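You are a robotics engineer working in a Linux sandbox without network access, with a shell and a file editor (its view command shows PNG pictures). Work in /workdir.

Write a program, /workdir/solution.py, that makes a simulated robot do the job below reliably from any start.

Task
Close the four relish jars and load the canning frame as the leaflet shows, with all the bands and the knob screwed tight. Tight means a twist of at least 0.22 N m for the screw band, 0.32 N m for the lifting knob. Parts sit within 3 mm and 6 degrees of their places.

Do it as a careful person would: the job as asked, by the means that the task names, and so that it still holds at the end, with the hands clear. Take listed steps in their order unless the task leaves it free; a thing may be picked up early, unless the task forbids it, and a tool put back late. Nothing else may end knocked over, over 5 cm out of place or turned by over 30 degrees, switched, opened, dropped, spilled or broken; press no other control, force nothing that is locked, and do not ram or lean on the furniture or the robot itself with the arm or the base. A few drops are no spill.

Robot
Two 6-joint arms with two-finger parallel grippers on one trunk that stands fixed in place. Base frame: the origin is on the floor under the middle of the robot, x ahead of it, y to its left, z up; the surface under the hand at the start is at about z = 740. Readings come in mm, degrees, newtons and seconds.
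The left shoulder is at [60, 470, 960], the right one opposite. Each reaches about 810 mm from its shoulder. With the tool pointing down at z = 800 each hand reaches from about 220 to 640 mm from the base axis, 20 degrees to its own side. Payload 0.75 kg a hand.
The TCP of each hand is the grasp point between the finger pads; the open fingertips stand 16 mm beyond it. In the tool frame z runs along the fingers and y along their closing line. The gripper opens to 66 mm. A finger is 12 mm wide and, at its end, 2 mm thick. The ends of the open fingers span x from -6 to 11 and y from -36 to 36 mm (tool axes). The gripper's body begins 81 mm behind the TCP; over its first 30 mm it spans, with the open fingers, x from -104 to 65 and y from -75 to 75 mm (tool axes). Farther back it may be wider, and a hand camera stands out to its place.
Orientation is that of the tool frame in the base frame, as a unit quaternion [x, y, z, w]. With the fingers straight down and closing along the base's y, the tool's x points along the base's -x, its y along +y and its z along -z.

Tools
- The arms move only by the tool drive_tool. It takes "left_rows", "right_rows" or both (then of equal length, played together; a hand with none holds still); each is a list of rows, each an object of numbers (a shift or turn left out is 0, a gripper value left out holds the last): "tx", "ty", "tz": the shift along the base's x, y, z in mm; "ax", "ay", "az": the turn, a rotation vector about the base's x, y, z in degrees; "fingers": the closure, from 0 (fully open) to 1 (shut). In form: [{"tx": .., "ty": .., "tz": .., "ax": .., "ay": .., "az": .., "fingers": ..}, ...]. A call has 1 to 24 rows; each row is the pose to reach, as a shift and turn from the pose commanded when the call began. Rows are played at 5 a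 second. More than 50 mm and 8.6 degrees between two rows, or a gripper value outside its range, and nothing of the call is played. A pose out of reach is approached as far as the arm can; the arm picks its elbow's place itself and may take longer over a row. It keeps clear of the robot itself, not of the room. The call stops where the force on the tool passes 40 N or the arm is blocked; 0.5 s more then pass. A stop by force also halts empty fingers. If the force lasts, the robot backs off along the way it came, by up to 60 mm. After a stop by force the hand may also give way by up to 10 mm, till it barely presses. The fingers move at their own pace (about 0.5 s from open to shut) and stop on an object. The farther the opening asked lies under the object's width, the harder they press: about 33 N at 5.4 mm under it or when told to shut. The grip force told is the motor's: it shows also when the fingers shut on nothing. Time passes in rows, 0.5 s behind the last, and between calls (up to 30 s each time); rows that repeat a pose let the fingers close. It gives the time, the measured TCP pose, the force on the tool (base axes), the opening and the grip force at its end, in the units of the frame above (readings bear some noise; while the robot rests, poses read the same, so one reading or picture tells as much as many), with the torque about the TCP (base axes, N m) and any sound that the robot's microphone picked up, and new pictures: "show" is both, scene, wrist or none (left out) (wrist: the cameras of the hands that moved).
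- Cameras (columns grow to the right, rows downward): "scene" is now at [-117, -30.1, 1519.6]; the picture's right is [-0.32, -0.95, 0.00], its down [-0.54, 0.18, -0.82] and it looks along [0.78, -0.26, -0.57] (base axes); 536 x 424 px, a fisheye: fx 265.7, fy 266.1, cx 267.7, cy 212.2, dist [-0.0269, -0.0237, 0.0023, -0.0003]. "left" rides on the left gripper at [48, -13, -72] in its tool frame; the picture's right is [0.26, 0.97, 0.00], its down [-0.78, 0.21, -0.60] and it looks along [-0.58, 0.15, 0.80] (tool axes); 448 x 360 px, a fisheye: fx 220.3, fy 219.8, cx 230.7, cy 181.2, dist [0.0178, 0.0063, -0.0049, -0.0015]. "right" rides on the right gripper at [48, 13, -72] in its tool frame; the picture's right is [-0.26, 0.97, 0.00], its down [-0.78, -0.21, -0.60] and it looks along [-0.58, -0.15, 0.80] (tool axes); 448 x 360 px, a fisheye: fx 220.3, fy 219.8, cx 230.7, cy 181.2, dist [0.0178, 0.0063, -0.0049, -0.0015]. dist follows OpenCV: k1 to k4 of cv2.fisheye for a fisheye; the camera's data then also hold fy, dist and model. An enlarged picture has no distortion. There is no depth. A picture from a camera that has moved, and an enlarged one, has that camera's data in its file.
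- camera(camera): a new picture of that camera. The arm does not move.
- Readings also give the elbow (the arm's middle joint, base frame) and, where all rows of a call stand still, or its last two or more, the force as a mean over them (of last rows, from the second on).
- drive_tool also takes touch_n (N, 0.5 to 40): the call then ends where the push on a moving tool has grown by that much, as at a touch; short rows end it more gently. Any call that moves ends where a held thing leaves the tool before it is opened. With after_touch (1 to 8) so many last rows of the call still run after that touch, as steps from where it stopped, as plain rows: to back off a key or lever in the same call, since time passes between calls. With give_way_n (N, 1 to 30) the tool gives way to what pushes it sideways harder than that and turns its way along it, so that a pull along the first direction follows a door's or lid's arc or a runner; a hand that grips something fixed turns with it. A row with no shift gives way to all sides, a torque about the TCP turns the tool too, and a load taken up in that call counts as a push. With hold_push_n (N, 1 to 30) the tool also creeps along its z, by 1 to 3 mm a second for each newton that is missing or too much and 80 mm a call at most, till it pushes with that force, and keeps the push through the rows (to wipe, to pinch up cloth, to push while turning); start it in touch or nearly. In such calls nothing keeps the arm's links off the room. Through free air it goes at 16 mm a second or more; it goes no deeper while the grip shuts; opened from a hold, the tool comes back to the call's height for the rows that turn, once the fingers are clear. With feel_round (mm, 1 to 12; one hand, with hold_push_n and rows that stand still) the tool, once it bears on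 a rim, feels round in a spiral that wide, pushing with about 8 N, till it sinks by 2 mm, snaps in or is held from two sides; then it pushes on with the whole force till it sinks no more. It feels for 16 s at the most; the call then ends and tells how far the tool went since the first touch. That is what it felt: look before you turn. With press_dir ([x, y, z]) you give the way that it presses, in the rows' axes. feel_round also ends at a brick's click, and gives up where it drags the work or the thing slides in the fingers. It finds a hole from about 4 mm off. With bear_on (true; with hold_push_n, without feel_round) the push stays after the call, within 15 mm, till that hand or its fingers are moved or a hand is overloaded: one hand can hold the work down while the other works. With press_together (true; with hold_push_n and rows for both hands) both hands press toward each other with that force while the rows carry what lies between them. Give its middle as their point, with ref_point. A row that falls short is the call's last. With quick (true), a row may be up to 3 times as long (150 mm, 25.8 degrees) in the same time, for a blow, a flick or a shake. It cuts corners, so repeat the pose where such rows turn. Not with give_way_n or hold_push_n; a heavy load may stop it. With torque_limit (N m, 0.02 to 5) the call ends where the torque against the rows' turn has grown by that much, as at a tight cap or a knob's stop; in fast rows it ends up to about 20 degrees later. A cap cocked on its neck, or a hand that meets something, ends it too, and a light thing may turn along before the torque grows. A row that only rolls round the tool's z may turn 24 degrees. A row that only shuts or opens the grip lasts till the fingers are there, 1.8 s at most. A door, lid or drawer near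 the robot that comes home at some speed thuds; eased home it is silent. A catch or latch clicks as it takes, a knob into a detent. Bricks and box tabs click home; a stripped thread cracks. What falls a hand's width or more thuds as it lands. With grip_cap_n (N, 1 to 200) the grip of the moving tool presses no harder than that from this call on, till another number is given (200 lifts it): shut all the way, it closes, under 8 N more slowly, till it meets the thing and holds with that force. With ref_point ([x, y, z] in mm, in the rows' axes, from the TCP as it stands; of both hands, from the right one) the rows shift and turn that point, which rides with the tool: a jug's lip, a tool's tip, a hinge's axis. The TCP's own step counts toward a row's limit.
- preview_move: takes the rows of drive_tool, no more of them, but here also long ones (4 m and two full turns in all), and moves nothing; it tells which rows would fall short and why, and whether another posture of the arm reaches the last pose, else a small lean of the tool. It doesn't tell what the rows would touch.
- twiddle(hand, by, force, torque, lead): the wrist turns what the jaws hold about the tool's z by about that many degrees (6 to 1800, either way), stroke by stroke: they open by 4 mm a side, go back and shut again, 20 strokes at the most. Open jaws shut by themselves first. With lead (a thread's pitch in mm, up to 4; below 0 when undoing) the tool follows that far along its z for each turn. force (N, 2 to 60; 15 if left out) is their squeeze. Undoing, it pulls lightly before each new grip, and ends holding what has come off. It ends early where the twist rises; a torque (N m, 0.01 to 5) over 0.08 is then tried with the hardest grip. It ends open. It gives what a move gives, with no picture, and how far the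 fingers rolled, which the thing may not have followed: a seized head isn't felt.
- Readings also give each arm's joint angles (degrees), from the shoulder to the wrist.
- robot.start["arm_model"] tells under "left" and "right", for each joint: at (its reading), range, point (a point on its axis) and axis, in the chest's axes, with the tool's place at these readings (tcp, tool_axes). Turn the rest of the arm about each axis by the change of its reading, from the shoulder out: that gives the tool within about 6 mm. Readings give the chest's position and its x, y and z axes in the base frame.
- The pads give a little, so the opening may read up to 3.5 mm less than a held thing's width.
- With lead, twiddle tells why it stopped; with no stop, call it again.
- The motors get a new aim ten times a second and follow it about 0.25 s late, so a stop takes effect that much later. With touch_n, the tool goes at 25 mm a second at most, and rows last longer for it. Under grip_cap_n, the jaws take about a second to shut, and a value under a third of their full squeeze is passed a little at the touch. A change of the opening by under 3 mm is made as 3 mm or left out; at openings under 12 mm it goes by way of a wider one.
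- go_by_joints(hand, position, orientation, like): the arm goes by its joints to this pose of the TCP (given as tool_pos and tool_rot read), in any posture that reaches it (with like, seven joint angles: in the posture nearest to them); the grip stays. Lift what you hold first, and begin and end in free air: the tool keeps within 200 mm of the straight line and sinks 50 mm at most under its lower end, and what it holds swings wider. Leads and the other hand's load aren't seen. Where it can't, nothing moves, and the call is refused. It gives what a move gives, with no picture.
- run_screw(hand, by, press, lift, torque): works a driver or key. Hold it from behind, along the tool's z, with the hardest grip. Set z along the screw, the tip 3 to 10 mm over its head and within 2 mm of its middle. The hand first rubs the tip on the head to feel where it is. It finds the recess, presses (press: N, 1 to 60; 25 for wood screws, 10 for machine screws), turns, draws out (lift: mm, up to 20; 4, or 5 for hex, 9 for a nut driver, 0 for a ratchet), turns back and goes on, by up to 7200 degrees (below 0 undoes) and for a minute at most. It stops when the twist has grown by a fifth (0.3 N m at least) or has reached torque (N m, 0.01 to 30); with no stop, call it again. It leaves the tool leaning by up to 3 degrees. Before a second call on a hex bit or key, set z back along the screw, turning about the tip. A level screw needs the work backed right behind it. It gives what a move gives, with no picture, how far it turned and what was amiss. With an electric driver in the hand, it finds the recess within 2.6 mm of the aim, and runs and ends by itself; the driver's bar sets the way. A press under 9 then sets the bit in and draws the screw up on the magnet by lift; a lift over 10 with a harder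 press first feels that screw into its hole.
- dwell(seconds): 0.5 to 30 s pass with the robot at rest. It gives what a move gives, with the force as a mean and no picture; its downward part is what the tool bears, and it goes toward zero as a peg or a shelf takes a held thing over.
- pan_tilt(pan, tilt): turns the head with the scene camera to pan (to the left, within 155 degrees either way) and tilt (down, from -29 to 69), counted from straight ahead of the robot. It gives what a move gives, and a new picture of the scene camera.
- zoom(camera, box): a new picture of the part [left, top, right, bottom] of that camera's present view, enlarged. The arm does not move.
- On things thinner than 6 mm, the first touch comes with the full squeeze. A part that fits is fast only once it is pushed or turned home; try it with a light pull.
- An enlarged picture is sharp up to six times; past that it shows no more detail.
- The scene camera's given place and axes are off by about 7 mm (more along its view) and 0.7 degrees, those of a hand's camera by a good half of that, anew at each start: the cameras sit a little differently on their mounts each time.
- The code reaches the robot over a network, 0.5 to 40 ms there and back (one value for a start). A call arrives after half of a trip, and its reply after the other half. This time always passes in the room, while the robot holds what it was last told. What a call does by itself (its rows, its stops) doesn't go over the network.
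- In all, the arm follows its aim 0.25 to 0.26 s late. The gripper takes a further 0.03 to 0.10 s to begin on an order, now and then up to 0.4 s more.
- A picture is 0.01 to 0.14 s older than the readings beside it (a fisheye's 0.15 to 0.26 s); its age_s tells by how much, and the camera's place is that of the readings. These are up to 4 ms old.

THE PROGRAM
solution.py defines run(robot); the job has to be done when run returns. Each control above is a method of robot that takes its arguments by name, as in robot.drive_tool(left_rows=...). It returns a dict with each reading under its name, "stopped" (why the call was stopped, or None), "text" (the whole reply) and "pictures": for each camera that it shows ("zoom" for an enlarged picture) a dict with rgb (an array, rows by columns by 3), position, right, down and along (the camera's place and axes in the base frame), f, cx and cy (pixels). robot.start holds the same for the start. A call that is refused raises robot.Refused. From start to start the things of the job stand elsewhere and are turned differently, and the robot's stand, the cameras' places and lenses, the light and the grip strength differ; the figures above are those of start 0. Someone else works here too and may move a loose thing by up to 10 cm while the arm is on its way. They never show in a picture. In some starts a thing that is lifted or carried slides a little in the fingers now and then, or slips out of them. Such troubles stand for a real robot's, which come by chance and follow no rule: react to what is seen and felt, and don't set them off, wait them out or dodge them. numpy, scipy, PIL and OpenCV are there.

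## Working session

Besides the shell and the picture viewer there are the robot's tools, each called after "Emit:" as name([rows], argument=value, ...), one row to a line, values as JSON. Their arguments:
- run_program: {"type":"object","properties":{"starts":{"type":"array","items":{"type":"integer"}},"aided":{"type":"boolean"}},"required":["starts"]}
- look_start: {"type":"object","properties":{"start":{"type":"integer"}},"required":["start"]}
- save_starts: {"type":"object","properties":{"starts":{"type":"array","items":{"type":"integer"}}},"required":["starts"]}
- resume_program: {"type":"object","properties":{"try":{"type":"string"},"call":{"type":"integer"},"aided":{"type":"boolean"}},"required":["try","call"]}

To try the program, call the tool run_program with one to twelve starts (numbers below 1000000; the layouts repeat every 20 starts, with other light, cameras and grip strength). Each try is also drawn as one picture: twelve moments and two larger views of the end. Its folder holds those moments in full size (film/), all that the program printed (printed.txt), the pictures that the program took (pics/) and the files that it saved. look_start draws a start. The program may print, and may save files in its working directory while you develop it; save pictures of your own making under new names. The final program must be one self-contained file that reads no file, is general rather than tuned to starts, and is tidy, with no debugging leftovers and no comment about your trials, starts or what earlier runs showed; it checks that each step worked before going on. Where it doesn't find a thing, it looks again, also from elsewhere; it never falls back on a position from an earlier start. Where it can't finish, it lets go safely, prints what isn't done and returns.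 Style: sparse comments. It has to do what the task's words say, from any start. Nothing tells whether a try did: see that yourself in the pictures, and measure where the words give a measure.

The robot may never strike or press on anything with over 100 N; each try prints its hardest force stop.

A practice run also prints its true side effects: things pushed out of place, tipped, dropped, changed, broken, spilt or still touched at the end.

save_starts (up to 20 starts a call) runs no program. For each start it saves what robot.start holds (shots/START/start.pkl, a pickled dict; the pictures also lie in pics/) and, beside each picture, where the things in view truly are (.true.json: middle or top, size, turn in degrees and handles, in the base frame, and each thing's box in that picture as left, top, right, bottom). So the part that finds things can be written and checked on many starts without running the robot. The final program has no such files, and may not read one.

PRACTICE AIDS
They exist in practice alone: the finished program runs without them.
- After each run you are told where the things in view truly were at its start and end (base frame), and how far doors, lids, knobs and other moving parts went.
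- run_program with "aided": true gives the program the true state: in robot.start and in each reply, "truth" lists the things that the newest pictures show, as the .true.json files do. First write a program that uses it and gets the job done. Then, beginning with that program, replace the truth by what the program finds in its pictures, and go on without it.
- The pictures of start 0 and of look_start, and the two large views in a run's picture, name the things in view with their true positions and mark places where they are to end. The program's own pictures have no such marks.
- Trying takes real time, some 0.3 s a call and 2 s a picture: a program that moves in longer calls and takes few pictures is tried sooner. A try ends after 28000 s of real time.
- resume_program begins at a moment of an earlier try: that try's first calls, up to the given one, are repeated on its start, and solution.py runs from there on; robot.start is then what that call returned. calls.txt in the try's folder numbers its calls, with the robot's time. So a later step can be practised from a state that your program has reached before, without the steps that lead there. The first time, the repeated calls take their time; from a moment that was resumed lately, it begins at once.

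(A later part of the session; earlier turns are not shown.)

```bash
cd /workdir; cat src/g_job.py
```

```text
# ---------------------------------------------------------------- the steps of the leaflet

ORDER = ("plate", "jar", "ring", "lid", "band", "cross", "knob")
LEVELS = {"plate": 6, "jar": 6, "ring": 78, "lid": 76, "band": 71.5, "cross": 90.5, "knob": 108.5}
HOLES = PITCH * np.array([(1, 1), (1, -1), (-1, 1), (-1, -1)])
PECKS = [np.zeros(3)] + [r * heading(a) for r, n in ((1, 6), (2, 10)) for a in np.arange(n) * 360 / n]
LOOKOUTS = [((-28, 0, 0), 0), ((-10, 40, 0), 20), ((-10, -40, 0), 20), ((0, 0, 0), 0), ((30, 0, 0), 20)]
STROKE = 160


def across(off):
    """The facings at which the fingers close about along this direction."""
    return [bearing(off) + turn + slant for turn in (90, -90) for slant in (0, 12, -12)]


class Job(Handler):
    def seat(self, kind, on, aside=(0, 0)):
        """Where the underside of a part belongs."""
        return apply(on.pose, (*aside, 0)) * (1, 1, 0) + (TABLE + LEVELS[kind]) * UP

    def bare_jar(self, kind):
        return next(jar for jar in self.of("jar") if all(p.on is not jar for p in self.of(kind)))

    def candidates(self, kind, near=None):
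        """The loose parts of a kind, the nearest to the frame or to this point first."""
        if not self.loose(kind):
            self.search_by_hand(kind)
        if not self.loose(kind):
            raise Trouble(f"a {kind} is missing")
        near = self.one("base").at if near is None else near
        return sorted(self.loose(kind), key=lambda p: norm(p.at - near))

    def place_of(self, part):
        if part.kind == "jar":
            return min((self.seat("jar", part.on, hole) for hole in HOLES), key=lambda seat: norm(seat - part.at))
        return self.seat(part.kind, part.on)

    def attach(self, part, on, above=0.0):
        part.on, part.level = on, TABLE + LEVELS[part.kind] + above
        part.pose = upright(part.pose, part.level)

    def detach(self, part):
        """Counts a part as loose again, so that it is taken and placed anew."""
        part.on, part.level = None, part.at[2]
        raise Trouble(f"the {part.kind} does not sit as it should")

    def sight_from(self, poses, sight):
        """Looks from one pose after another, till what is sought shows."""
        trouble = Trouble("there is no place to look from")
        for T in poses:
            self.travel(self.left, T)
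            try:
                return sight()
            except Trouble as unseen:
                trouble = unseen
        raise trouble

    def bring(self, seat, entry, sight, yaw=None, R=None):
        """Holds the part just over its seat, having seen both from aside and from there."""
        arm = self.left
        free = R is None
        if free:
            poses = placings(arm.grip, seat() + 5 * UP, yaw and yaw())
            _, k = self.best(arm, poses, hand_points(HOLDS[arm.held.kind].opening), slack=.5,
                             carry=Carry(arm.held, arm.grip, arm.pose))
            if k is None:
                raise Trouble(f"the {arm.held.kind} can't be placed as it is held")
            R = poses[k][:3, :3]

        def pose(height):
            turn = yaw_of(frame(R=R) @ arm.grip)
            turn += wrap(yaw() - turn, 90) if yaw else 0
            if free:
                return standing(*seat() + height * UP, turn) @ inv(arm.grip)
            return frame(seat() + height * UP - R @ arm.grip[:3, 3], R)

        high = max(entry + 28, CRUISE - 15 - seat()[2])
        spots = [arm.drawn_in(frame(R @ aside * (1, 1, 0)) @ pose(high + rise)) for aside, rise in LOOKOUTS]
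        spots = [T for T in spots if self.passable(arm, [T], arm.points(), 8)]
        self.sight_from(spots[:3], lambda: sight(14, 5))
        arm.follow(arm.path(arm.pose, pose(high), 15) + arm.path(pose(high), pose(entry + 13), 12))
        with suppress(Trouble):
            sight(0, 1)
        arm.move(pose(entry + 9), 5)
        return apply(pose(0), arm.tip)

    def insert(self, point, entry, spacing, bite=4.0):
        """Lowers the held part till it is in by so much; where it meets a rim, it tries next to it."""
        arm = self.left
        for peck in PECKS:
            aim = point + spacing * peck
            arm.settle(aim + (entry + 6) * UP, .35 * spacing, 4.5, 5)
            arm.lower(aim + (entry - bite - 1) * UP, 2.5, 2.5)
            note("peck", arm.held.kind, spacing * peck[:2], arm.at - point, arm.force)
            if arm.at[2] < point[2] + entry - bite:
                return aim
            arm.move(up(arm.pose, 11), 6)
        raise Trouble(f"the {arm.held.kind} does not go in")

    def push_home(self, point, within=3.5):
        arm = self.left
        for attempt in range(6):
            arm.lower(point - 5 * UP, 3, 3)
            note("home", arm.held.kind, arm.at - point, arm.force)
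            if arm.at[2] < point[2] + within:
                return arm.bear(1)
            arm.bear(7)
            arm.wiggle(3 + attempt)
        raise Trouble(f"the {arm.held.kind} does not go down")

    def leave(self, on, height, above=0.0):
        arm, part = self.left, self.left.held
        self.release(arm)
        self.attach(part, on, above)
        arm.move(up(arm.pose, height), 10)

    def hover(self, point, opening, facings=FACINGS, x=3.0):
        """The easiest upright pose with the fingertips round a point."""
        poses = [frame(point - pointing(f) @ (x, 0, 16), pointing(f)) for f in facings]
        _, k = self.best(self.left, poses, hand_points(opening)[hand_points(opening)[:, 2] < 0])
        if k is None:
            raise Trouble("the frame is out of the left hand's reach")
        return poses[k]

    def compare(self, part, root, spread, radius=None):
        """Measures a part against what bears it, in one picture; tells whether it was seen."""
        arm, before = self.left, [p.pose for p in self.parts]
        point = part.at + .6 * part.shape.height * UP
        view = arm.hide_fingers(arm.picture(point, radius or 1.5 * part.shape.radius + 10), arm.gap)
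        self.shift(part, frame(seek([view], self.stack(part), self.parts, 7)))
        if self.measure([view], root, 2.5, freed=(part, spread)) > .4:
            return True
        for other, pose in zip(self.parts, before):
            other.pose = pose
        return False

    def misfit(self, part, radius=None):
        """How far a part is off its place, and its axis; one that is not there is given up for lost."""
        for attempt in range(2):
            root = part.on if part.on.kind == "jar" else self.one("base")
            if self.compare(part, root, (3, 3, 3, 7, 7, 5), radius):
                off = part.at - self.place_of(part)
                note("sits", part.kind, off, part.pose[:2, 2] * 57.3)
                return off, part.pose[:3, 2]
            self.view_from_above(part, 60 + 60 * attempt)
            self.look_at_frame(self.left, 16)
        self.parts.remove(part)
        raise Trouble(f"the {part.kind} is not on the {part.on.kind}")

    def askew(self, part):
        return wrap(yaw_of(part.pose) - yaw_of(part.on.pose) - 45 * (part.kind == "cross"), 90)

    def confirm(self, part, aside, rise, tilt, radius=None):
        off, _ = self.misfit(part, radius)
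        if norm(off[:2]) > aside or off[2] > rise or tilt_of(part.pose) > tilt:
            self.detach(part)
        part.pose = upright(part.pose, part.level)

    def sight_frame(self, half, aside):
        self.look_at_frame(self.left, half, aside)

    def sight_jar(self, jar):
        return lambda half, aside: self.look(self.left, jar, half, aside, jar.at + 78 * UP, 48)

    def sight_post(self, half, aside):
        base = self.one("base")
        self.look(self.left, base, half, aside, base.at + 95 * UP, 75)

    def place_plate(self):
        arm, base, plate = self.left, self.one("base"), self.candidates("plate")[0]
        if norm((plate.at - base.at)[:2]) > 150:
            self.drag(25)
        seat, yaw = lambda: self.seat("plate", base), lambda: yaw_of(base.pose)
        self.fetch([plate], seat(), yaw(), 50, 90)
        point = self.insert(self.bring(seat, 84, self.sight_frame, yaw), 84, 2.6, 9)
        self.push_home(point, 16)
        self.leave(base, 90, 9.5 * (arm.at[2] > point[2] + 6))

    def swivel(self, plate, turn):
        """Turns the plate about the post, by pushing on the wall of a hole with the shut fingers."""
        arm, points = self.left, hand_points(0)
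        axes = [pointing(f, lean, roll) for lean in (0, 20, 35) for f in FACINGS[::2] for roll in (0, 180)]
        poses = [frame(apply(plate.pose, (*hole, 21)) - R @ (3, 0, 16), R) for hole in HOLES for R in axes]
        _, k = self.best(arm, poses, points[points[:, 2] < -12], [3 * norm(T[:2, 2]) for T in poses])
        if k is None:
            raise Trouble("the frame is out of the left hand's reach")
        T, middle = poses[k], apply(poses[k], (3, 0, 16))
        way = np.sign(turn) * unit(np.cross(UP, middle - plate.at))
        tips = apply(T, points) - middle
        play = 28.8 - np.max(tips[tips[:, 2] < 10] @ way)
        self.travel(arm, up(T, 24), 0)
        arm.lower(apply(T, arm.tip), 4)
        arm.move(frame((play + abs(turn)) * way) @ T, 2)
        note("swivel", turn, play, (arm.at - apply(T, arm.tip)) @ way, arm.force)
        arm.move(T, 10)
        arm.move(up(T, 105), 15, fingers=0)

    def check_plate(self, plate):
        """A plate whose legs stand on the rim is turned till they drop in."""
        for attempt in range(5):
            off, _ = self.misfit(plate)
            turn = -self.askew(plate)
            note("plate yaw", -turn)
            if norm(off[:2]) > 3.5 or tilt_of(plate.pose) > 5 or abs(turn) > 7.5:
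                break
            if off[2] < 4.5 and abs(turn) < 3:
                return self.attach(plate, plate.on)
            self.attach(plate, plate.on, 9.5)
            if attempt or not self.drag(25):
                self.swivel(plate, turn + np.copysign(3 + attempt, turn))
        self.detach(plate)

    def place_jar(self):
        arm, plate = self.left, self.one("plate")
        self.drag(40)
        holes = [h for h in HOLES if all(norm(jar.at - self.seat("jar", plate, h)) > 20 for jar in self.of("jar"))]
        hole = min(holes, key=lambda h: norm(self.seat("jar", plate, h) - arm.shoulder))
        jars = self.candidates("jar", np.array([self.top[0, 0] + 150, plate.at[1] + 100, TABLE]))
        seat = lambda: self.seat("jar", plate, hole)
        self.fetch(jars, seat(), None, 0 if norm((seat() - arm.shoulder)[:2]) < 570 else 35)
        point = self.bring(seat, 24, self.sight_frame)
        self.push_home(self.insert(point, 24, 2.0, 7))
        self.leave(plate, 60)

    def check_jar(self, jar):
        self.confirm(jar, 5, 6, 6, 75)

    def place_ring(self):
        """Hooks the ring's far side over the jar's lip and lets the near side down."""
        while self.drag(12):
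            pass
        arm, jar = self.left, self.bare_jar("ring")
        seat = lambda: self.seat("ring", jar)
        self.fetch(self.candidates("ring"), seat() + 10 * UP)
        side = np.sign(arm.grip[1, 3])
        level = frame(arm.grip[:3, 3], pointing(0))
        poses = [T @ frame(R=rot((10 * side, 0, 0))) for T in placings(level, seat() + 15 * UP)]
        _, k = self.best(arm, poses, hand_points(14))
        if k is None:
            raise Trouble("the frame is out of the left hand's reach")
        R = poses[k][:3, :3]
        far = side * unit(R[:, 1] * (1, 1, 0))
        point = self.bring(lambda: seat() + 2 * far + 3.3 * UP, 6, self.sight_jar(jar), R=R)
        arm.settle(point + 12 * UP, .4, 4)
        arm.lower(point, 2, 2.5)
        note("ring down", arm.at - point, arm.force)
        arm.nudge(arm.steps_for(0, point - 3.5 * far - arm.at), 2)
        ring = arm.held
        self.release(arm, 14)
        self.attach(ring, jar)
        ring.pose = frame(seat())
        arm.move(up(arm.pose, 25), 8)

    def view_from_above(self, part, height=30):
        T = self.hover(part.at + (part.shape.height + height) * UP, 60)
        self.move_near(frame(-20 * T[:3, 0]) @ T, 66)

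    def move_near(self, T, opening):
        """Goes to a pose over the frame; directly if that is close by and clear."""
        arm = self.left
        path = arm.path(arm.pose, T, 12)
        if not arm.parked and norm(T[:3, 3] - arm.pose[:3, 3]) < 70 and arm.passes(path) and all(
                clearance(apply(X, hand_points(w)), self.parts, 4) > 3 for X in path for w in (round(arm.gap), opening)):
            arm.follow(path, fingers=1 - opening / 66)
        else:
            self.travel(arm, T, opening)

    def touch(self, point, opening, facings=FACINGS, x=3.0, stay=False):
        """Sets the fingertips down on something at about this point; tells how much higher that is."""
        arm = self.left
        self.move_near(up(self.hover(point, opening, facings, x), 16), opening)
        point = point - x * arm.pose[:3, 0]
        arm.settle(point + 14 * UP, .5, 4)
        arm.lower(point - 5 * UP, 2, 2.2)
        note("touch", arm.at - point, arm.force)
        height = arm.at[2] - point[2]
        if not stay:
            arm.move(up(arm.pose, 20), 8)
        return height

    def pinch(self, point, off, wide, narrow):
        """Closes the fingers evenly round a point, along the line on which something lies off it."""
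        arm = self.left
        self.move_near(up(self.hover(point, wide, across(off)), 22), wide)
        point = point - 3 * arm.pose[:3, 0]
        arm.settle(point + 18 * UP, .4, 4)
        if arm.lower(point, 2.5, 2.2) or arm.at[2] < point[2] + 2:
            arm.settle(point, .4, 4, 3)
            arm.set_fingers(narrow, 4)
            note("pinch", arm.at - point, arm.gap)
            arm.set_fingers(wide)
        arm.move(up(arm.pose, 24), 8)

    def check_ring(self, ring):
        jar = ring.on
        for _ in range(6):
            self.view_from_above(ring)
            off, axis = self.misfit(ring)
            if norm(off[:2]) < 1.0 and off[2] < 1.3 and norm(axis[:2]) < .04:
                return self.attach(ring, jar)
            if norm(off[:2]) > 9:
                break
            if norm(off[:2]) > 1.0:
                self.pinch(jar.at + 69 * UP, off, 60, 44)
            else:
                self.touch(jar.at + 76 * UP, 42, across(axis))
        self.detach(ring)

    def place_lid(self):
        arm, jar = self.left, self.bare_jar("lid")
        seat = lambda: self.seat("lid", jar)
        self.fetch(self.candidates("lid"), seat() + 4 * UP, None, 25)
        point = self.bring(seat, 6, self.sight_jar(jar))
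        arm.settle(point + 10 * UP, .35, 2.5)
        arm.lower(point, 2.5, 2.5)
        note("lid down", arm.at - point, arm.force)
        arm.bear(1)
        self.leave(jar, 20)

    def check_lid(self, lid):
        jar = lid.on
        for _ in range(4):
            self.view_from_above(lid)
            off, _ = self.misfit(lid)
            if norm(off[:2]) > 7:
                break
            if norm(off[:2]) > 2:
                self.pinch(self.place_of(lid) + 8 * UP, off, 62, 45)
            elif self.touch(self.place_of(lid) + 12 * UP, 24) < 1.8:
                return self.attach(lid, jar)
        self.detach(lid)

    def grip_to_turn(self, part):
        """Takes a band or the knob where it sits, with the wrist wound back."""
        arm, hold = self.left, HOLDS[part.kind]
        T = Grasp(bearing(part.at - arm.shoulder), 0, -STROKE).pose(part)
        self.move_near(up(T, 26), hold.opening - 3)
        (self.sight_jar(part.on) if part.kind == "band" else self.sight_post)(4, 2)
        point = apply(Grasp(0).pose(part), arm.tip) * (1, 1, 0) + (part.level + hold.height + hold.depth - 16) * UP
        arm.settle(point + 22 * UP, .5, 5)
        arm.lower(point, 3, 3)
        arm.set_fingers(0, 4)
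        note("regrip", part.kind, arm.at - point, arm.gap, part.at[2] - part.level)
        if abs(arm.gap - hold.gap) > 2.6:
            raise Trouble(f"the fingers missed the {part.kind}")

    def turn(self, part, press, limit, steps):
        """Turns what the fingers hold as far as the wrist goes, or till the twist passes a limit."""
        arm = self.left
        arm.bear(press)
        top = arm.at[2]
        for _ in range(steps):
            arm.load(press * UP, .6, 2 * STROKE / steps)
            note("turn", part.kind, arm.at - part.at, arm.force, arm.twist)
            if arm.twist > limit:
                break
        part.level = max(part.level - max(0.0, top - arm.at[2]), TABLE + LEVELS[part.kind])

    def let_go(self, part):
        arm = self.left
        arm.bear(0)
        arm.set_fingers(HOLDS[part.kind].opening - 3)
        part.pose = upright(part.pose, part.level)
        arm.move(up(arm.pose, 24), 8)

    def place_band(self):
        arm, jar = self.left, self.bare_jar("band")
        seat = lambda: self.seat("band", jar)
        self.fetch(self.candidates("band"), seat() + 6 * UP, None, 25)
        point = self.insert(self.bring(seat, 16.5, self.sight_jar(jar)), 16.5, 1.4)
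        for radius in 3, 4, 5:
            arm.lower(point, 2.5, 2.5)
            note("band down", arm.at - point, arm.force)
            if arm.at[2] < point[2] + 6.5:
                break
            arm.bear(7)
            arm.wiggle(radius)
        arm.bear(1)
        self.leave(jar, 24, np.clip(arm.at[2] - point[2], 5, 12))

    def twist_band(self, band, side):
        """Turns the band by the fingertips on its top, pressing the jar down and against its hole so that it holds."""
        arm, twists = self.left, [0.0] * 3
        try:
            for k in range(20):
                x, y = arm.pose[:3, :2].T
                arm.load(31.5 * UP + (k > 1) * (7 * side * y + x * np.clip(arm.force @ x, -5, 5)), .6, 3.5 * (k > 3), .5)
                lever = (band.at - arm.at) / 1e3
                twists.append(arm.twist - max(0, np.cross(lever, arm.force)[2]))
                note("twist", lever * 1e3, arm.force, twists[-1])
                if np.mean(twists[-3:]) > .32 or norm(lever[:2]) > .008:
                    break
        except Trouble:
            arm.relax()
        arm.bear(1)
        arm.move(up(arm.pose, 20), 8)
        return max(np.convolve(twists, np.ones(3) / 3))

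    def centre_jar(self, band):
        jar = band.on
        for _ in range(3):
            self.view_from_above(band)
            self.compare(jar, jar.on.on, (3, 3, .02, .02, .02, .1), 85)
            off = jar.at - self.place_of(jar)
            note("centre", off, judge())
            if norm(off[:2]) < 1.2:
                return
            self.pinch(band.at - off * (1, 1, 0) + 7 * UP, off, 64, 48)
            self.shift(jar, frame(-off * (1, 1, 0)))

    def check_band(self, band):
        arm, jar, best = self.left, band.on, 0.0
        for attempt in range(8):
            for _ in range(0 if best > .15 else 2 if band.level > TABLE + LEVELS["band"] + 3 else 1):
                self.grip_to_turn(band)
                self.turn(band, 12, .2, 4)
                self.let_go(band)
            self.view_from_above(band)
            self.sight_jar(jar)(4, 2)
            height = self.touch(self.place_of(band) + 19 * UP, 45, [bearing(band.at - arm.shoulder) + 20], 1.5, True)
            self.attach(band, jar, max(0.0, height))
            if height > 2.5:
                arm.move(up(arm.pose, 20), 8)
                continue
            best = max(best, self.twist_band(band, (-1) ** attempt))
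            note("tight", best)
            if best > max(.26, .3 - .01 * attempt):
                self.attach(band, jar)
                return self.centre_jar(band)
        raise Trouble("a band does not get tight")

    def place_cross(self):
        base = self.one("base")
        seat, yaw = lambda: self.seat("cross", base), lambda: yaw_of(base.pose) + 45
        self.fetch(self.candidates("cross"), seat(), yaw(), 10)
        point = self.bring(seat, 27.5, self.sight_post, yaw)
        self.push_home(self.insert(point, 27.5, 2.8, 8))
        self.leave(base, 50)

    def check_cross(self, cross):
        self.confirm(cross, 3, 4, 5)
        note("cross yaw", self.askew(cross))
        if abs(self.askew(cross)) > 3.5:
            self.detach(cross)

    def place_knob(self):
        """Starts the knob on its thread, and lets go only once it holds against a light pull."""
        arm, base = self.left, self.one("base")
        seat = lambda: self.seat("knob", base)
        knob = self.fetch(self.candidates("knob"), seat() + 10 * UP)
        for peck in PECKS[:7]:
            point = self.bring(seat, 9.5, self.sight_post, R=pointing(bearing(base.at - arm.shoulder), 0, -STROKE))
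            arm.settle(point + 1.3 * peck + 14 * UP, .3, 2.5)
            note("checkpoint", "knob")
            arm.lower(point + 1.3 * peck, 2, 2.5)
            note("knob down", arm.at - point, arm.force)
            self.turn(knob, 6, .4, 4)
            if arm.held_down():
                arm.bear(0)
                self.leave(base, 24, 4)
                knob.pose = frame(seat() + 4 * UP)
                return
        raise Trouble("the knob does not take the thread")

    def check_knob(self, knob):
        arm = self.left
        for _ in range(12):
            self.grip_to_turn(knob)
            self.turn(knob, 12, .4, 8)
            twist = arm.twist
            if twist > .4:
                arm.load(12 * UP, .6, 8)
                twist = arm.twist
            note("tight", twist, knob.level - TABLE)
            self.let_go(knob)
            if twist > .4:
                return
        raise Trouble("the knob does not get tight")

    def recover(self):
        """Frees the hands, and looks at the table afresh."""
        for arm in self.arms:
            if not arm.parked:
                arm.relax()
                if arm.held and abs(arm.gap - HOLDS[arm.held.kind].gap) < 2.6:
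                    self.set_down(arm)
                elif arm.squeeze > 5:
                    arm.held = None
                    arm.set_fingers(min(66, arm.gap + 12))
                arm.held = None
        self.survey()

    def begin(self):
        for arm in self.arms:
            self.park(arm)
        self.head.face_table(50)
        tiles = self.survey(("jar", "band", "knob", "ring", "lid"))
        self.calibrate(tiles)
        self.take_stock(tiles)
        self.calibrate(tiles + self.look_round(self.right) + self.look_round(self.left))
        self.survey()
        for arm in self.arms:
            self.feel_table(arm)

    def advance(self, kind):
        part = next((p for p in self.of(kind) if p.on and not p.done), None)
        if part is None:
            getattr(self, f"place_{kind}")()
        else:
            getattr(self, f"check_{kind}")(part)
            part.done = True
            note("checkpoint", kind + str(sum(p.done for p in self.of(kind))))

    def work(self):
        for kind in ORDER:
            setbacks, upset = 0, False
            while sum(p.done for p in self.of(kind)) < self.COUNTS[kind]:
                try:
                    if upset:
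                        self.recover()
                    upset = False
                    self.advance(kind)
                except Trouble as trouble:
                    note("trouble", trouble)
                    setbacks, upset = setbacks + 1, True
                    if setbacks > 8:
                        raise
        self.survey()
```

```bash
cd /workdir; cat src/e_bench.py
```

```text
# ---------------------------------------------------------------- the cameras' picture of the table

class Head:
    """The scene camera."""

    def __init__(self, robot):
        self.robot, self.grey, self.lens = robot, None, None
        self.errors, self.expected, self.spread = np.zeros(6), np.zeros(6), np.array([7, 7, 7, .7, .7, .7])

    def face_table(self, tilt):
        self.lens = View(self.robot.pan_tilt(pan=0, tilt=tilt)["pictures"]["scene"])
        self.grey = table_grey(self.lens)

    def camera(self, q, mount, errors):
        return nudged(mount, errors)

    def picture(self, point, radius):
        reply = self.robot.zoom(camera="scene", box=self.lens.box(point, radius))
        view = View(reply["pictures"]["zoom"], self.grey)
        view.owner, view.q, view.mount = self, None, view.pose
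        view.pose = self.camera(None, view.mount, self.errors)
        return view

    def tiles(self):
        return [self.picture(np.array([520, y, TABLE]), 235) for y in (435, 145, -145, -435)]


def table_grey(view):
    spots = square_grid(400, 10) * (.3, 1, 0) + (540, 0, TABLE)
    uv = view.pixels(spots)[None]
    colours = view.sample(uv)[0][view.shows(uv)[0]]
    tint = np.ptp(colours, axis=1) / colours.max(1)
    return np.median(colours[tint <= np.median(tint)], 0)


def tune(views, covariance):
    """Sets the errors of the cameras' owners so that they explain where the views were taken from."""
    owners = list({v.owner: None for v in views})
    cuts = np.cumsum([len(o.errors) for o in owners])[:-1]
    wobble = np.concatenate([(.5, .5, .5, .15, .15, .15) if v.q is not None else (.1, .1, .1, .03, .03, .03)
                             for v in views])
    whiten = inv(np.linalg.cholesky(covariance + np.diag(wobble ** 2)))
    expected, spread = (np.concatenate(x) for x in zip(*[(o.expected, o.spread) for o in owners]))

    def misses(x):
        errors = dict(zip(owners, np.split(x, cuts)))
        off = np.concatenate([offset(v.pose, v.owner.camera(v.q, v.mount, errors[v.owner])) for v in views])
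        return np.r_[whiten @ off, (x - expected) / spread]

    best = least_squares(misses, np.concatenate([o.errors for o in owners]), loss="soft_l1", f_scale=2,
                         diff_step=None, max_nfev=12)
    for owner, errors in zip(owners, np.split(best.x, cuts)):
        owner.errors = errors


def align(view, parts, pivot, turns, half):
    """Lays a view whose pose is only roughly known on the parts; gives the share of edges that agree."""
    start = view.pose
    near = [p for p in parts if view.faces(p) and norm(p.at - view.eye) < 430]
    outlines = [o for o in (Outline(view, p, parts) for p in near) if len(o) > 8]
    if len(outlines) < 2:
        return 0.0
    shifts, best = square_grid(half, 2.5), (-1, start)
    for turn in turns:
        view.pose = nudged(frame(pivot), np.array([0, 0, 0, 0, 0, turn])) @ frame(-pivot) @ start
        scores = sum(o.scores(shifts, 2.5) * len(o) ** .5 for o in outlines)
        if scores.max() > best[0]:
            best = scores.max(), frame(-shifts[scores.argmax()]) @ view.pose
    view.pose = best[1]
    copies = [Part(p.kind, p.pose) for p in near]
    loose = {p: (p.pose, (1.2, 1.2, .3 + 1.5 * (p.kind == "ring"), .1, .1, 1)) for p in copies}
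    outlines, _ = fit([view], {**loose, view: (start, (12, 12, 8, 5, 5, 5))}, spans=(9, 8, 6, 4, 3, 3, 2, 2))
    return float(np.mean([o.support() for o in outlines])) if outlines else 0.0


class Bench:
    """What stands where, as far as the cameras have shown."""
    COUNTS = {"base": 1, "jar": 4, "band": 4, "knob": 1, "ring": 4, "plate": 1, "lid": 4, "cross": 1}
    VIEWPOINTS = [(480, 28, 0), (420, 42, -70), (570, 16, -30), (560, 38, 40), (400, 14, 90), (500, 30, 150)]

    def __init__(self, robot):
        self.robot = robot
        self.left, self.right = self.arms = Arm(robot, "left"), Arm(robot, "right")
        self.head, self.parts = Head(robot), []

    def of(self, kind):
        return [p for p in self.parts if p.kind == kind]

    def one(self, kind):
        if not self.of(kind):
            raise Trouble(f"no {kind} is to be seen")
        return self.of(kind)[0]

    def loose(self, kind):
        return [p for p in self.of(kind) if not p.on]

    def stack(self, root):
        return [root] + [q for p in self.parts if p.on is root for q in self.stack(p)]

    def shift(self, root, motion):
        for part in self.stack(root):
            part.pose = motion @ part.pose

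    @property
    def top(self):
        return self.one("rails").at[:2] + TOP

    def ready(self, arm):
        return frame((420, 380 * arm.sign, 1020), pointing(-14 * arm.sign))

    def park(self, arm):
        if not arm.parked:
            arm.jump(frame((200, 700 * arm.sign, 1050), pointing(58 * arm.sign)))
            arm.parked = True

    def use(self, arm):
        self.park(self.right if arm is self.left else self.left)
        if arm.parked:
            arm.jump(self.ready(arm))
            arm.parked = False

    def measure(self, views, root, aside, held=None, freed=None):
        """Fits a part with all that it bears, and tells how well the edges agree.

        freed is one of these parts and the spread of its pose, if that is the one to be judged."""
        stack = self.stack(root)
        before = [p.pose for p in stack]
        loose = {p: (p.pose, (.8, .8, .02, .02, .02, .1) if p.kind == "jar" else (.4, .4, .02, .02, .02, .5))
                 for p in stack}
        loose[root] = resting(root, aside, .1 if views[0].owner is self.head else 1.2)
        if freed:
            loose[freed[0]] = freed[0].pose, freed[1]
        if held:
            loose[held] = held.pose, (1.5, 1.5, 1.5, 1, 1, 1)
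        outlines, _ = fit(views, loose, self.parts, spans=(10, 8, 6, 4, 3, 3, 2, 2))
        share = agreement(outlines, self.stack(freed[0]) if freed else stack)
        note("measure", freed[0] if freed else root, loose, outlines, views, share)
        if share <= .4:
            for part, pose in zip(stack, before):
                part.pose = pose
        elif root.kind != "ring":
            self.shift(root, upright(root.pose, root.level) @ inv(root.pose))
        return share

    def vacant(self, part):
        """Whether a part could stand where it is thought to."""
        points = apply(part.pose, part.bulk.points)
        return all(clearance(points, [p], 0) > (-12 if p.kind == "rails" else -6)
                   and (p.kind == "rails" or norm(p.at - part.at) > 14) for p in self.parts)

    def find(self, views, kind, count, area):
        """Adds those of the likeliest places to the parts that bear a closer look."""
        tried = []
        for pose in likely_places(views, kind, area):
            part = Part(kind, pose)
            if all(norm(part.at - other) > 14 for other in tried) and self.vacant(part):
                tried.append(part.at)
                if self.measure(views, part, 10) > .55 and self.vacant(part):
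                    self.parts.append(part)
                    count, tried = count - 1, tried[:-1]
                if count == 0 or len(tried) > 6:
                    return

    def find_frame(self, views):
        base = self.one("base")
        for pose in [base.pose] + list(islice(likely_places(views, "base", self.top), 6)):
            turn = wrap(yaw_of(pose) - yaw_of(base.pose), 90)
            motion = standing(*pose[:3, 3], yaw_of(base.pose) + turn) @ inv(base.pose)
            self.shift(base, motion)
            if self.measure(views, base, 10) > .5:
                return
            self.shift(base, inv(motion))

    def find_rails(self, views):
        self.find(views, "rails", 1, np.array([(250, -150), (560, 350)]))
        rails = self.one("rails")
        shifts = np.outer(np.arange(-80, 81), rails.pose[:3, 1])
        scores = Outline(self.head.picture(rails.at, 260), rails).scores(shifts, 1.5)
        rails.pose = frame(shifts[scores.argmax()]) @ rails.pose
        self.measure(views, rails, 6)

    def find_leaflet(self, views):
        rails = self.one("rails")
        leaflet = Part("leaflet", rails.pose @ frame((298, -90, 0)))
        leaflet.pose = frame(seek(views, [leaflet], self.parts, 90)) @ leaflet.pose
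        if self.measure(views, leaflet, 10) > .5:
            middle = apply(inv(rails.pose), leaflet.at)[1]
            rails.bulk = furniture(middle - 219, middle + 219)

    def take_stock(self, views, kinds=COUNTS):
        """Confirms the parts that are still where they were, and searches for the others."""
        if not self.of("rails"):
            self.find_rails(views)
        self.find_leaflet(views)
        for part in [p for p in self.parts if p.kind != "rails" and not p.on]:
            if any(v.faces(part) for v in views) and self.measure(views, part, 6) < .5:
                if len(self.stack(part)) > 1:
                    self.find_frame(views)
                else:
                    self.parts.remove(part)
        for kind in kinds:
            if len(self.of(kind)) < self.COUNTS[kind]:
                self.find(views, kind, self.COUNTS[kind] - len(self.of(kind)), self.top)
        note("stock", [len(self.of(kind)) for kind in self.COUNTS])

    def survey(self, kinds=COUNTS):
        for arm in self.arms:
            self.park(arm)
        tiles = self.head.tiles()
        self.take_stock(tiles, kinds)
        return tiles

    def passable(self, arm, path, points, margin=3):
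        """Whether the arm can follow a path, and keeps so far from the leaflet and the wall."""
        return arm.passes(path) and all(clearance(apply(T, points), self.of("rails")) > margin for T in path)

    def sweep(self, arm):
        """Leads the open hand over its half of the table, and halts at each viewpoint."""
        self.use(arm)
        for farthest, turn, roll in self.VIEWPOINTS:
            for reach in range(farthest, 330, -25):
                facing = -turn * arm.sign
                place = arm.shoulder * (1, 1, 0) + reach * heading(facing) + (950 if reach < 540 else 925) * UP
                T = frame(place, pointing(facing, max(0, reach - 540) / 3, roll * arm.sign))
                there, back = arm.path(arm.pose, T, 40), arm.path(T, self.ready(arm), 40)
                if self.passable(arm, there + back, hand_points(66), 35):
                    arm.follow(there, fingers=0)
                    yield arm.picture()
                    break
        arm.move(self.ready(arm), 40)

    def search_by_hand(self, kind):
        for arm in self.arms:
            for view in list(self.sweep(arm)):
                missing = self.COUNTS[kind] - len(self.of(kind))
                if missing:
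                    self.find([arm.hide_fingers(view, 66)], kind, missing, self.top)

    def look_round(self, arm):
        pictures, fingers, matched = [], [], []
        for view in self.sweep(arm):
            pictures.append(view)
            if len(pictures) % 2 == 0:
                fingers.append(arm.picture(apply(arm.pose, (3, 0, 12)), 46))
        arm.find_fingers(fingers)
        for view in pictures:
            view.pose = arm.camera(view.q, view.mount, arm.errors)
            arm.hide_fingers(view, 66)
        arm.grey = np.median([table_grey(view) for view in pictures], 0)
        for view in pictures:
            view.rgb /= np.float32(arm.grey)
            view.pose = arm.camera(view.q, view.mount, arm.errors)
            search = ((-1.5, 0, 1.5), 15) if matched else (np.arange(-8, 9, 2), 40)
            share = align(view, self.parts, arm.true_pose(view.q, arm.errors)[:3, 3], *search)
            note("align", arm.side, round(share, 2), offset(view.pose, arm.camera(view.q, view.mount, arm.errors)))
            if share > .6:
                matched.append(view)
                tune(matched, np.diag(np.tile(np.square((2, 2, 1.5, .5, .5, .5)), len(matched))))
        if len(matched) < 3:
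            raise Trouble(f"the {arm.side} hand's camera could not be matched with the table")
        return matched

    def calibrate(self, views):
        """Learns from the parts on the table where the hands and cameras truly are."""
        loose = {v: (v.pose, (40, 40, 40, 10, 10, 10)) for v in views}
        loose.update({p: (p.pose, (30, 30, 3, 8, 8, .1)) if p.kind == "ring"
                      else (upright(p.pose, TABLE), (30, 30, .05, .05, .05, 20)) for p in self.parts})
        _, covariance = fit(views, loose, spans=(6, 4, 4, 3, 3, 2))
        n = 6 * len(views)
        tune(views, covariance[:n, :n])
        for view in views:
            loose[view] = view.owner.camera(view.q, view.mount, view.owner.errors), (.5, .5, .5, .15, .15, .15)
        fit(views, loose, spans=(3, 2))
        for arm in self.arms:
            arm.pose = arm.true_pose(arm.q, arm.errors)
        note("calibrated", np.max([np.abs(offset(view.pose, loose[view][0])) for view in views], 0))

    def look(self, arm, root, half=0, aside=3.0, point=None, radius=None):
        """Measures a part, and with it the held one, in an enlarged picture of the hand's camera."""
        point = apply(root.pose, (0, 0, .6 * root.shape.height)) if point is None else point
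        view = arm.hide_fingers(arm.picture(point, radius or 1.5 * root.shape.radius + 10), arm.gap)
        if arm.held:
            arm.held.pose = arm.pose @ arm.grip
        step = seek([view], self.stack(root), self.parts, half) if half else np.zeros(3)
        self.shift(root, frame(step))
        if self.measure([view], root, aside, arm.held) <= .4:
            self.shift(root, frame(-step))
            raise Trouble(f"the {root.kind} is not where it was")
        if arm.held:
            arm.grip = inv(arm.pose) @ arm.held.pose
        return view

    def check_grip(self, arm):
        """Measures how the part lies in the fingers."""
        part = arm.held
        part.pose = expected = arm.pose @ arm.grip
        middle = apply(part.pose, (0, 0, .6 * part.shape.height))
        view = arm.hide_fingers(arm.picture(middle, 1.5 * part.shape.radius + 10), arm.gap)
        tilt = {"ring": 10, "knob": 1}.get(part.kind, 4)
        outlines, _ = fit([view], {part: (expected, (2, 2, 2, tilt, tilt, 3))}, self.parts, (16, 12, 8, 6, 4, 3, 2, 2))
        note("grip", part, {part: (expected,)}, outlines, [view], agreement(outlines, [part]))
        if agreement(outlines, [part]) < .4:
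            raise Trouble(f"the {part.kind} does not lie in the fingers as it should")
        arm.grip = inv(arm.pose) @ part.pose
```

```bash
cd /workdir; cat src/c_vision.py; cat src/a_geom.py
```

```text
# ---------------------------------------------------------------- fitting shapes to pictures

class Part:
    def __init__(self, kind, pose, shape=None):
        self.kind, self.pose = kind, pose
        self.shape, self.bulk = shape or SHAPES[kind], BULKS.get(kind)
        self.level, self.on, self.done = TABLE, None, False

    @property
    def at(self):
        return self.pose[:3, 3]

    @property
    def bearers(self):
        """The part itself and all that it rests on."""
        return [self] + (self.on.bearers if self.on else [])


class View:
    """A picture, scaled so that the table is neutral grey, and the camera's pose."""

    def __init__(self, picture, grey=None):
        self.rgb = cv2.GaussianBlur(picture["rgb"].astype(np.float32), (0, 0), .7)
        if grey is not None:
            self.rgb /= np.float32(grey)
        self.size = np.array(self.rgb.shape[1::-1])
        self.focal = np.array([picture["f"], picture.get("fy", picture["f"])])
        self.centre = np.array([picture["cx"], picture["cy"]])
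        self.dist = picture.get("dist")
        self.pose = camera_pose(picture)
        blank = np.pad(picture["rgb"].max(2) <= 6, 1, constant_values=True).astype(np.uint8)
        patches = cv2.connectedComponents(blank)[1]
        self.clear = cv2.erode(np.uint8(patches != patches[0, 0]), np.ones((5, 5), np.uint8))[1:-1, 1:-1].copy()

    @property
    def eye(self):
        return self.pose[:3, 3]

    def pixels(self, P):
        P = (P - self.eye) @ self.pose[:3, :3]
        if self.dist is None:
            scale = 1 / np.maximum(P[..., 2], 1e-3)
        else:
            r = np.maximum(np.hypot(P[..., 0], P[..., 1]), 1e-6)
            t = np.minimum(np.arctan2(r, P[..., 2]), 1.5)
            scale = t * np.polyval(np.r_[self.dist[::-1], 1], t * t) / r
        return P[..., :2] * scale[..., None] * self.focal + self.centre

    def box(self, point, radius):
        half = int(np.clip(radius / norm(point - self.eye) * self.focal[0], 30, 150))
        middle = np.clip(self.pixels(np.array(point, float)), half, self.size - half).astype(int)
        return [*(middle - half).tolist(), *(middle + half).tolist()]

    def sample(self, uv, image=None):
        uv = np.clip(uv, -9, 9999).astype(np.float32)
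        return cv2.remap(self.rgb if image is None else image, uv[..., 0], uv[..., 1], cv2.INTER_LINEAR)

    def faces(self, part):
        r, h = part.shape.radius * .7, part.shape.height
        P = apply(part.pose, [(0, 0, 0), (0, 0, h), (r, 0, h), (-r, 0, h), (0, r, h), (0, -r, h)])
        return bool(self.shows(self.pixels(P)[None]).any())

    def hide(self, corners):
        """Leaves out what lies behind the hull of these points."""
        t = np.linspace(0, 1, 7)[:, None, None, None]
        uv = self.pixels((corners[:, None] * t + corners * (1 - t)).reshape(-1, 3))
        cv2.fillConvexPoly(self.clear, cv2.convexHull(np.clip(uv, -3000, 3000).astype(np.int32)), 0)

    def shows(self, uv):
        return self.sample(uv.reshape(-1, uv.shape[-2], 2), self.clear).reshape(uv.shape[:-1]) > 0


def first_hits(eye, P, parts):
    """Material, owner and depth beyond P of what the rays from the eye through P meet."""
    rays = unit(P - eye)
    material, owner, depth = np.zeros(len(P), int), np.full(len(P), -1), np.full(len(P), 1e3)
    for k, part in enumerate(parts):
        shape = part.shape
        to_middle = apply(part.pose, (0, 0, shape.height / 2)) - P
        reach, abreast = np.hypot(shape.radius, shape.height / 2), np.sum(to_middle * rays, 1)
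        near = np.flatnonzero((np.linalg.norm(np.cross(to_middle, rays), axis=1) < reach) & (abreast < reach + 90))
        if not len(near):
            continue
        depths = np.c_[abreast[near, None] + np.arange(-reach, reach, 1.4), np.tile(np.arange(-10, 10, .5), (len(near), 1))]
        start, way = apply(inv(part.pose), P[near]), rays[near] @ part.pose[:3, :3]
        met = shape.material(start[:, None] + way[:, None] * depths[..., None])
        depths[(met == 0) | (depths < -np.linalg.norm(P[near] - eye, axis=1)[:, None])] = 1e3
        first = np.arange(len(near)), depths.argmin(1)
        nearer = depths[first] < depth[near]
        i = near[nearer]
        material[i], owner[i], depth[i] = met[first][nearer], k, depths[first][nearer]
    return material, owner, depth


class Outline:
    """The edge points of a part that a view should show, and the colour step at each."""

    def __init__(self, view, part, others=(), every=1):
        self.view, self.part = view, part
        parts = [part] + [p for p in others if p is not part]
        local, along = part.shape.edges(apply(inv(part.pose), view.eye))
        shown = np.flatnonzero(view.shows(view.pixels(apply(part.pose, local))[None])[0])[::every]
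        local, along = local[shown], along[shown]
        P = apply(part.pose, local)
        side = unit(np.cross(P - view.eye, along @ part.pose[:3, :3].T))
        (m0, o0, d0), (m1, o1, d1) = (first_hits(view.eye, P + s * .4 * side, parts) for s in (1, -1))
        keep = (np.where(d0 < d1, o0, o1) == 0) & (np.minimum(d0, d1) < 4) & (np.maximum(d0, d1) > -1) & (m0 != m1)
        step = (COLOURS[m0] - COLOURS[m1])[keep]
        hue = step - step.mean(1, keepdims=True)
        tinted = np.linalg.norm(hue, axis=1) > .25
        step[tinted] = hue[tinted] + .15 * (step - hue)[tinted]
        self.cue = unit(step)
        self.either_way = np.isin(np.maximum(m0, m1)[keep], (METAL, FLANK, GLASS, MIRROR))
        self.cue[self.either_way] = 3 ** -.5
        self.local, self.along, self.side = local[keep], along[keep], side[keep] @ part.pose[:3, :3]

    def __len__(self):
        return len(self.local)

    def project(self):
        pose, view = self.part.pose, self.view
        P = apply(pose, self.local)
        uv = view.pixels(P)
        slope = np.stack([view.pixels(P + .1 * e) - uv for e in np.eye(3)], 2) * 10
        tangent = unit(np.einsum("nij,nj->ni", slope, self.along @ pose[:3, :3].T))
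        normal = tangent[:, ::-1] * (1, -1)
        gain = np.einsum("ni,nij->nj", normal, slope)
        sign = np.sign(np.sum(gain * (self.side @ pose[:3, :3].T), 1))[:, None]
        return P, uv, normal * sign, gain * sign

    def strength(self, ahead, behind):
        rise = np.sum((ahead - behind) * self.cue[:, None], 2) / ((ahead + behind).mean(2) / 2 + .25)
        return np.where(self.either_way[:, None], np.abs(rise), rise)

    def measure(self, span):
        """For each point, how many pixels off its edge lies, and how distinct it is."""
        P, uv, normal, gain = self.project()
        steps = np.arange(-span - 2, span + 3.)
        spots = uv[:, None] + normal[:, None] * steps[:, None]
        colours, shown = self.view.sample(spots), self.view.shows(spots)
        rise = np.sum((colours[:, 2:] - colours[:, :-2]) * self.cue[:, None], 2)
        rise /= colours.mean((1, 2))[:, None] + .25
        rise = np.where(self.either_way[:, None], np.abs(rise), rise) * shown[:, 1:-1]
        peak = (rise[:, 1:-1] >= rise[:, :-2]) & (rise[:, 1:-1] > rise[:, 2:])
        best = (rise[:, 1:-1] * peak * np.exp(-.5 * (steps[2:-2] / span) ** 2)).argmax(1)
        n = np.arange(len(P))
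        a, b, c = (rise[n, best + k] for k in range(3))
        off = steps[best + 2] + np.clip(.5 * (c - a) / np.maximum(2 * b - a - c, 1e-6), -.5, .5)
        return P, gain, off, np.clip(b * peak[n, best] / .08 - .25, 0, 1)

    def support(self):
        """The share of the points that lie on an edge of the right kind."""
        if len(self) < 8:
            return 0.0
        _, _, off, clarity = self.measure(4)
        return float(np.mean(clarity * (np.abs(off) < 1.5)))

    def scores(self, shifts, width):
        """Edge evidence for the part moved by each of the shifts."""
        P, _, normal, _ = self.project()
        uv = self.view.pixels(P[:, None] + shifts)
        image = cv2.GaussianBlur(self.view.rgb, (0, 0), .6 * width)
        ahead, behind = (self.view.sample(uv + s * width * normal[:, None], image) for s in (1, -1))
        return np.mean(np.tanh(self.strength(ahead, behind) / .25) * self.view.shows(uv), 0)


def square_grid(half, step):
    ticks = np.arange(-half, half + step / 2, step)
    x, y = np.meshgrid(ticks, ticks)
    return np.c_[x.ravel(), y.ravel(), np.zeros(x.size)]


def seek(views, parts, others, half):
    """The level shift, up to half either way, that lays the parts best on the pictures."""
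    outlines = [o for o in (Outline(v, p, others) for v in views for p in parts if v.faces(p)) if len(o) > 8]
    if not outlines:
        return np.zeros(3)
    step = max(1.0, half / 14)
    shifts = square_grid(half, step)
    width = max(1.5, step * views[0].focal[0] / norm(parts[0].at - views[0].eye))
    scores = np.average([o.scores(shifts, width) for o in outlines], 0, [len(o) for o in outlines])
    return shifts[np.argmax(scores - .07 * np.linalg.norm(shifts, axis=1) / half)]


def fit(views, loose, others=(), spans=(8, 6, 4, 3, 2, 2)):
    """Moves parts and views till the parts' edges lie on the pictures' edges.

    loose maps each to its prior: a pose and the spread of its six coordinates. A part takes along what it bears.
    Returns the outlines and the covariance that is left."""
    column = {thing: slice(6 * k, 6 * k + 6) for k, thing in enumerate(loose)}
    stiffness = np.concatenate([1 / np.square(np.array(spread, float)) for _, spread in loose.values()])
    priors = {thing: pose for thing, (pose, _) in loose.items()}
    parts = [p for p in loose if isinstance(p, Part)]
    scene = parts + [p for p in others if p not in loose]
    outlines, hessian = [], np.diag(stiffness)
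    for turn, span in enumerate(spans):
        if turn in (0, len(spans) // 2):
            outlines = [Outline(v, p, scene) for v in views for p in parts if v.faces(p)]
            outlines = [o for o in outlines if len(o) > 5]
        if not outlines:
            break
        rows, offs, weights = [], [], []
        for o in outlines:
            P, gain, off, clarity = o.measure(span)
            row = np.zeros((len(P), len(stiffness)))
            for part in (p for p in o.part.bearers if p in loose):
                row[:, column[part]] = np.c_[gain, np.radians(np.cross(P - part.at, gain))]
            if o.view in column:
                row[:, column[o.view]] = -np.c_[gain, np.radians(np.cross(P - o.view.eye, gain))]
            rows.append(row), offs.append(off), weights.append(clarity)
        A, off, clarity = np.vstack(rows), np.concatenate(offs), np.concatenate(weights)
        strayed = np.concatenate([offset(thing.pose, priors[thing]) for thing in loose])
        step = np.zeros(len(stiffness))
        for scale in np.array([.8, .5, .35, .3]) * span:
            w = clarity / (1 + ((off - A @ step) / scale) ** 2) ** 2 / max(1.0, span / 3) ** 2
            hessian = A.T @ (A * w[:, None]) + np.diag(stiffness)
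            step = np.linalg.solve(hessian, A.T @ (w * off) - stiffness * strayed)
        for thing in loose:
            motion = nudged(thing.pose, step[column[thing]]) @ inv(thing.pose)
            thing.pose = motion @ thing.pose
            for rider in (p for p in parts if thing in p.bearers[1:]):
                rider.pose, priors[rider] = motion @ rider.pose, motion @ priors[rider]
    return outlines, inv(hessian)


def agreement(outlines, parts):
    """The share of the parts' edge points that the pictures bear out."""
    own = [o for o in outlines if o.part in parts]
    return sum(o.support() * len(o) for o in own) / max(sum(len(o) for o in own), 25)


def resting(part, aside, rise):
    """The prior of a part whose place is known to within so much; only a loose ring may lie aslant."""
    if part.kind == "ring" and not part.on:
        return part.pose, (aside, aside, 3, 10, 10, .1)
    return upright(part.pose, part.level), (aside, aside, rise, rise / 4, rise / 4, 5)


def likely_places(views, kind, area):
    """Poses within an area at which the pictures most resemble a part, best first."""
    radius = SHAPES[kind].radius
    step, half = (2.0, 60) if radius < 50 else (4.0, 112)
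    yaws = np.arange(-45, 45, 6) if kind in SQUARE else [0]
    shifts, found = square_grid(half, step), []
    for middle in lattice(*(np.c_[area + [[half], [-half]], [TABLE + 5 * (kind == "ring")] * 2]), 2 * half):
        view = min(views, key=lambda v: norm(v.pixels(middle) / v.size - .5))
        width = max(1.5, .8 * step * view.focal[0] / norm(middle - view.eye))
        for yaw in yaws:
            outline = Outline(view, Part(kind, standing(*middle, yaw)), every=4 if kind in SQUARE else 2)
            if len(outline) > 15:
                scores = outline.scores(shifts, width).astype(np.float32)
                peaks = scores == cv2.dilate(scores.reshape(int(len(shifts) ** .5), -1), np.ones((7, 7))).ravel()
                found += [(scores[k], (*(middle + shifts[k]), yaw)) for k in np.argsort(-scores * peaks)[:8]]
    return (standing(*place) for _, place in sorted(found, reverse=True))
from contextlib import suppress
from functools import lru_cache
from itertools import islice
from typing import NamedTuple

import cv2
import numpy as np
from numpy.linalg import inv
from scipy.optimize import least_squares
from scipy.spatial.transform import Rotation

TABLE = 740.0
UP = np.array([0.0, 0.0, 1.0])


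# ---------------------------------------------------------------- geometry

def rot(vector):
    return cv2.Rodrigues(np.radians(np.array(vector, float)))[0]


def rotvec(R):
    return np.degrees(Rotation.from_matrix(R).as_rotvec())


def frame(p=(0, 0, 0), R=None):
    T = np.eye(4)
    T[:3, 3] = p
    if R is not None:
        T[:3, :3] = R
    return T


def standing(x, y, z=TABLE, yaw=0.0):
    return frame((x, y, z), rot((0, 0, yaw)))


def up(T, height):
    return frame(T[:3, 3] + height * UP, T[:3, :3])


def apply(T, P):
    return np.asarray(P, float) @ T[:3, :3].T + T[:3, 3]


def unit(v):
    return v / np.maximum(np.linalg.norm(v, axis=-1, keepdims=True), 1e-9)


def norm(v):
    return float(np.linalg.norm(v))


def nudged(T, step):
    """The frame shifted (mm) and turned about its origin (degrees), in outer axes."""
    return frame(T[:3, 3] + step[:3], rot(step[3:]) @ T[:3, :3])


def offset(T, origin):
    return np.r_[T[:3, 3] - origin[:3, 3], rotvec(T[:3, :3] @ origin[:3, :3].T)]


def yaw_of(T):
    return float(np.degrees(np.arctan2(T[1, 0] - T[0, 1], T[0, 0] + T[1, 1])))


def upright(T, z):
    return standing(T[0, 3], T[1, 3], z, yaw_of(T))


def tilt_of(T):
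    return float(np.degrees(np.arccos(np.clip(T[2, 2], -1, 1))))


def wrap(angle, period=360.0):
    return (angle + period / 2) % period - period / 2


def bearing(v):
    return float(np.degrees(np.arctan2(v[1], v[0])))


def heading(angle):
    return np.array([np.cos(np.radians(angle)), np.sin(np.radians(angle)), 0.0])


def line(start, end, shift, turn):
    """Poses from just after start up to end, in steps no longer than these."""
    way = offset(end, start)
    n = int(max(1, np.ceil(norm(way[:3]) / shift), np.ceil(norm(way[3:]) / turn)))
    return [nudged(start, way * k / n) for k in range(1, n + 1)]


def pointing(facing, lean=0.0, roll=0.0):
    """The tool's axes: fingers down, leaning toward that bearing, and rolled about themselves."""
    return rot((0, 0, facing)) @ rot((0, 180 - lean, 0)) @ rot((0, 0, roll))


def camera_pose(picture):
    axes = np.array([picture["right"], picture["down"], picture["along"]]).T
    return frame(picture["position"], Rotation.from_matrix(axes).as_matrix())
```

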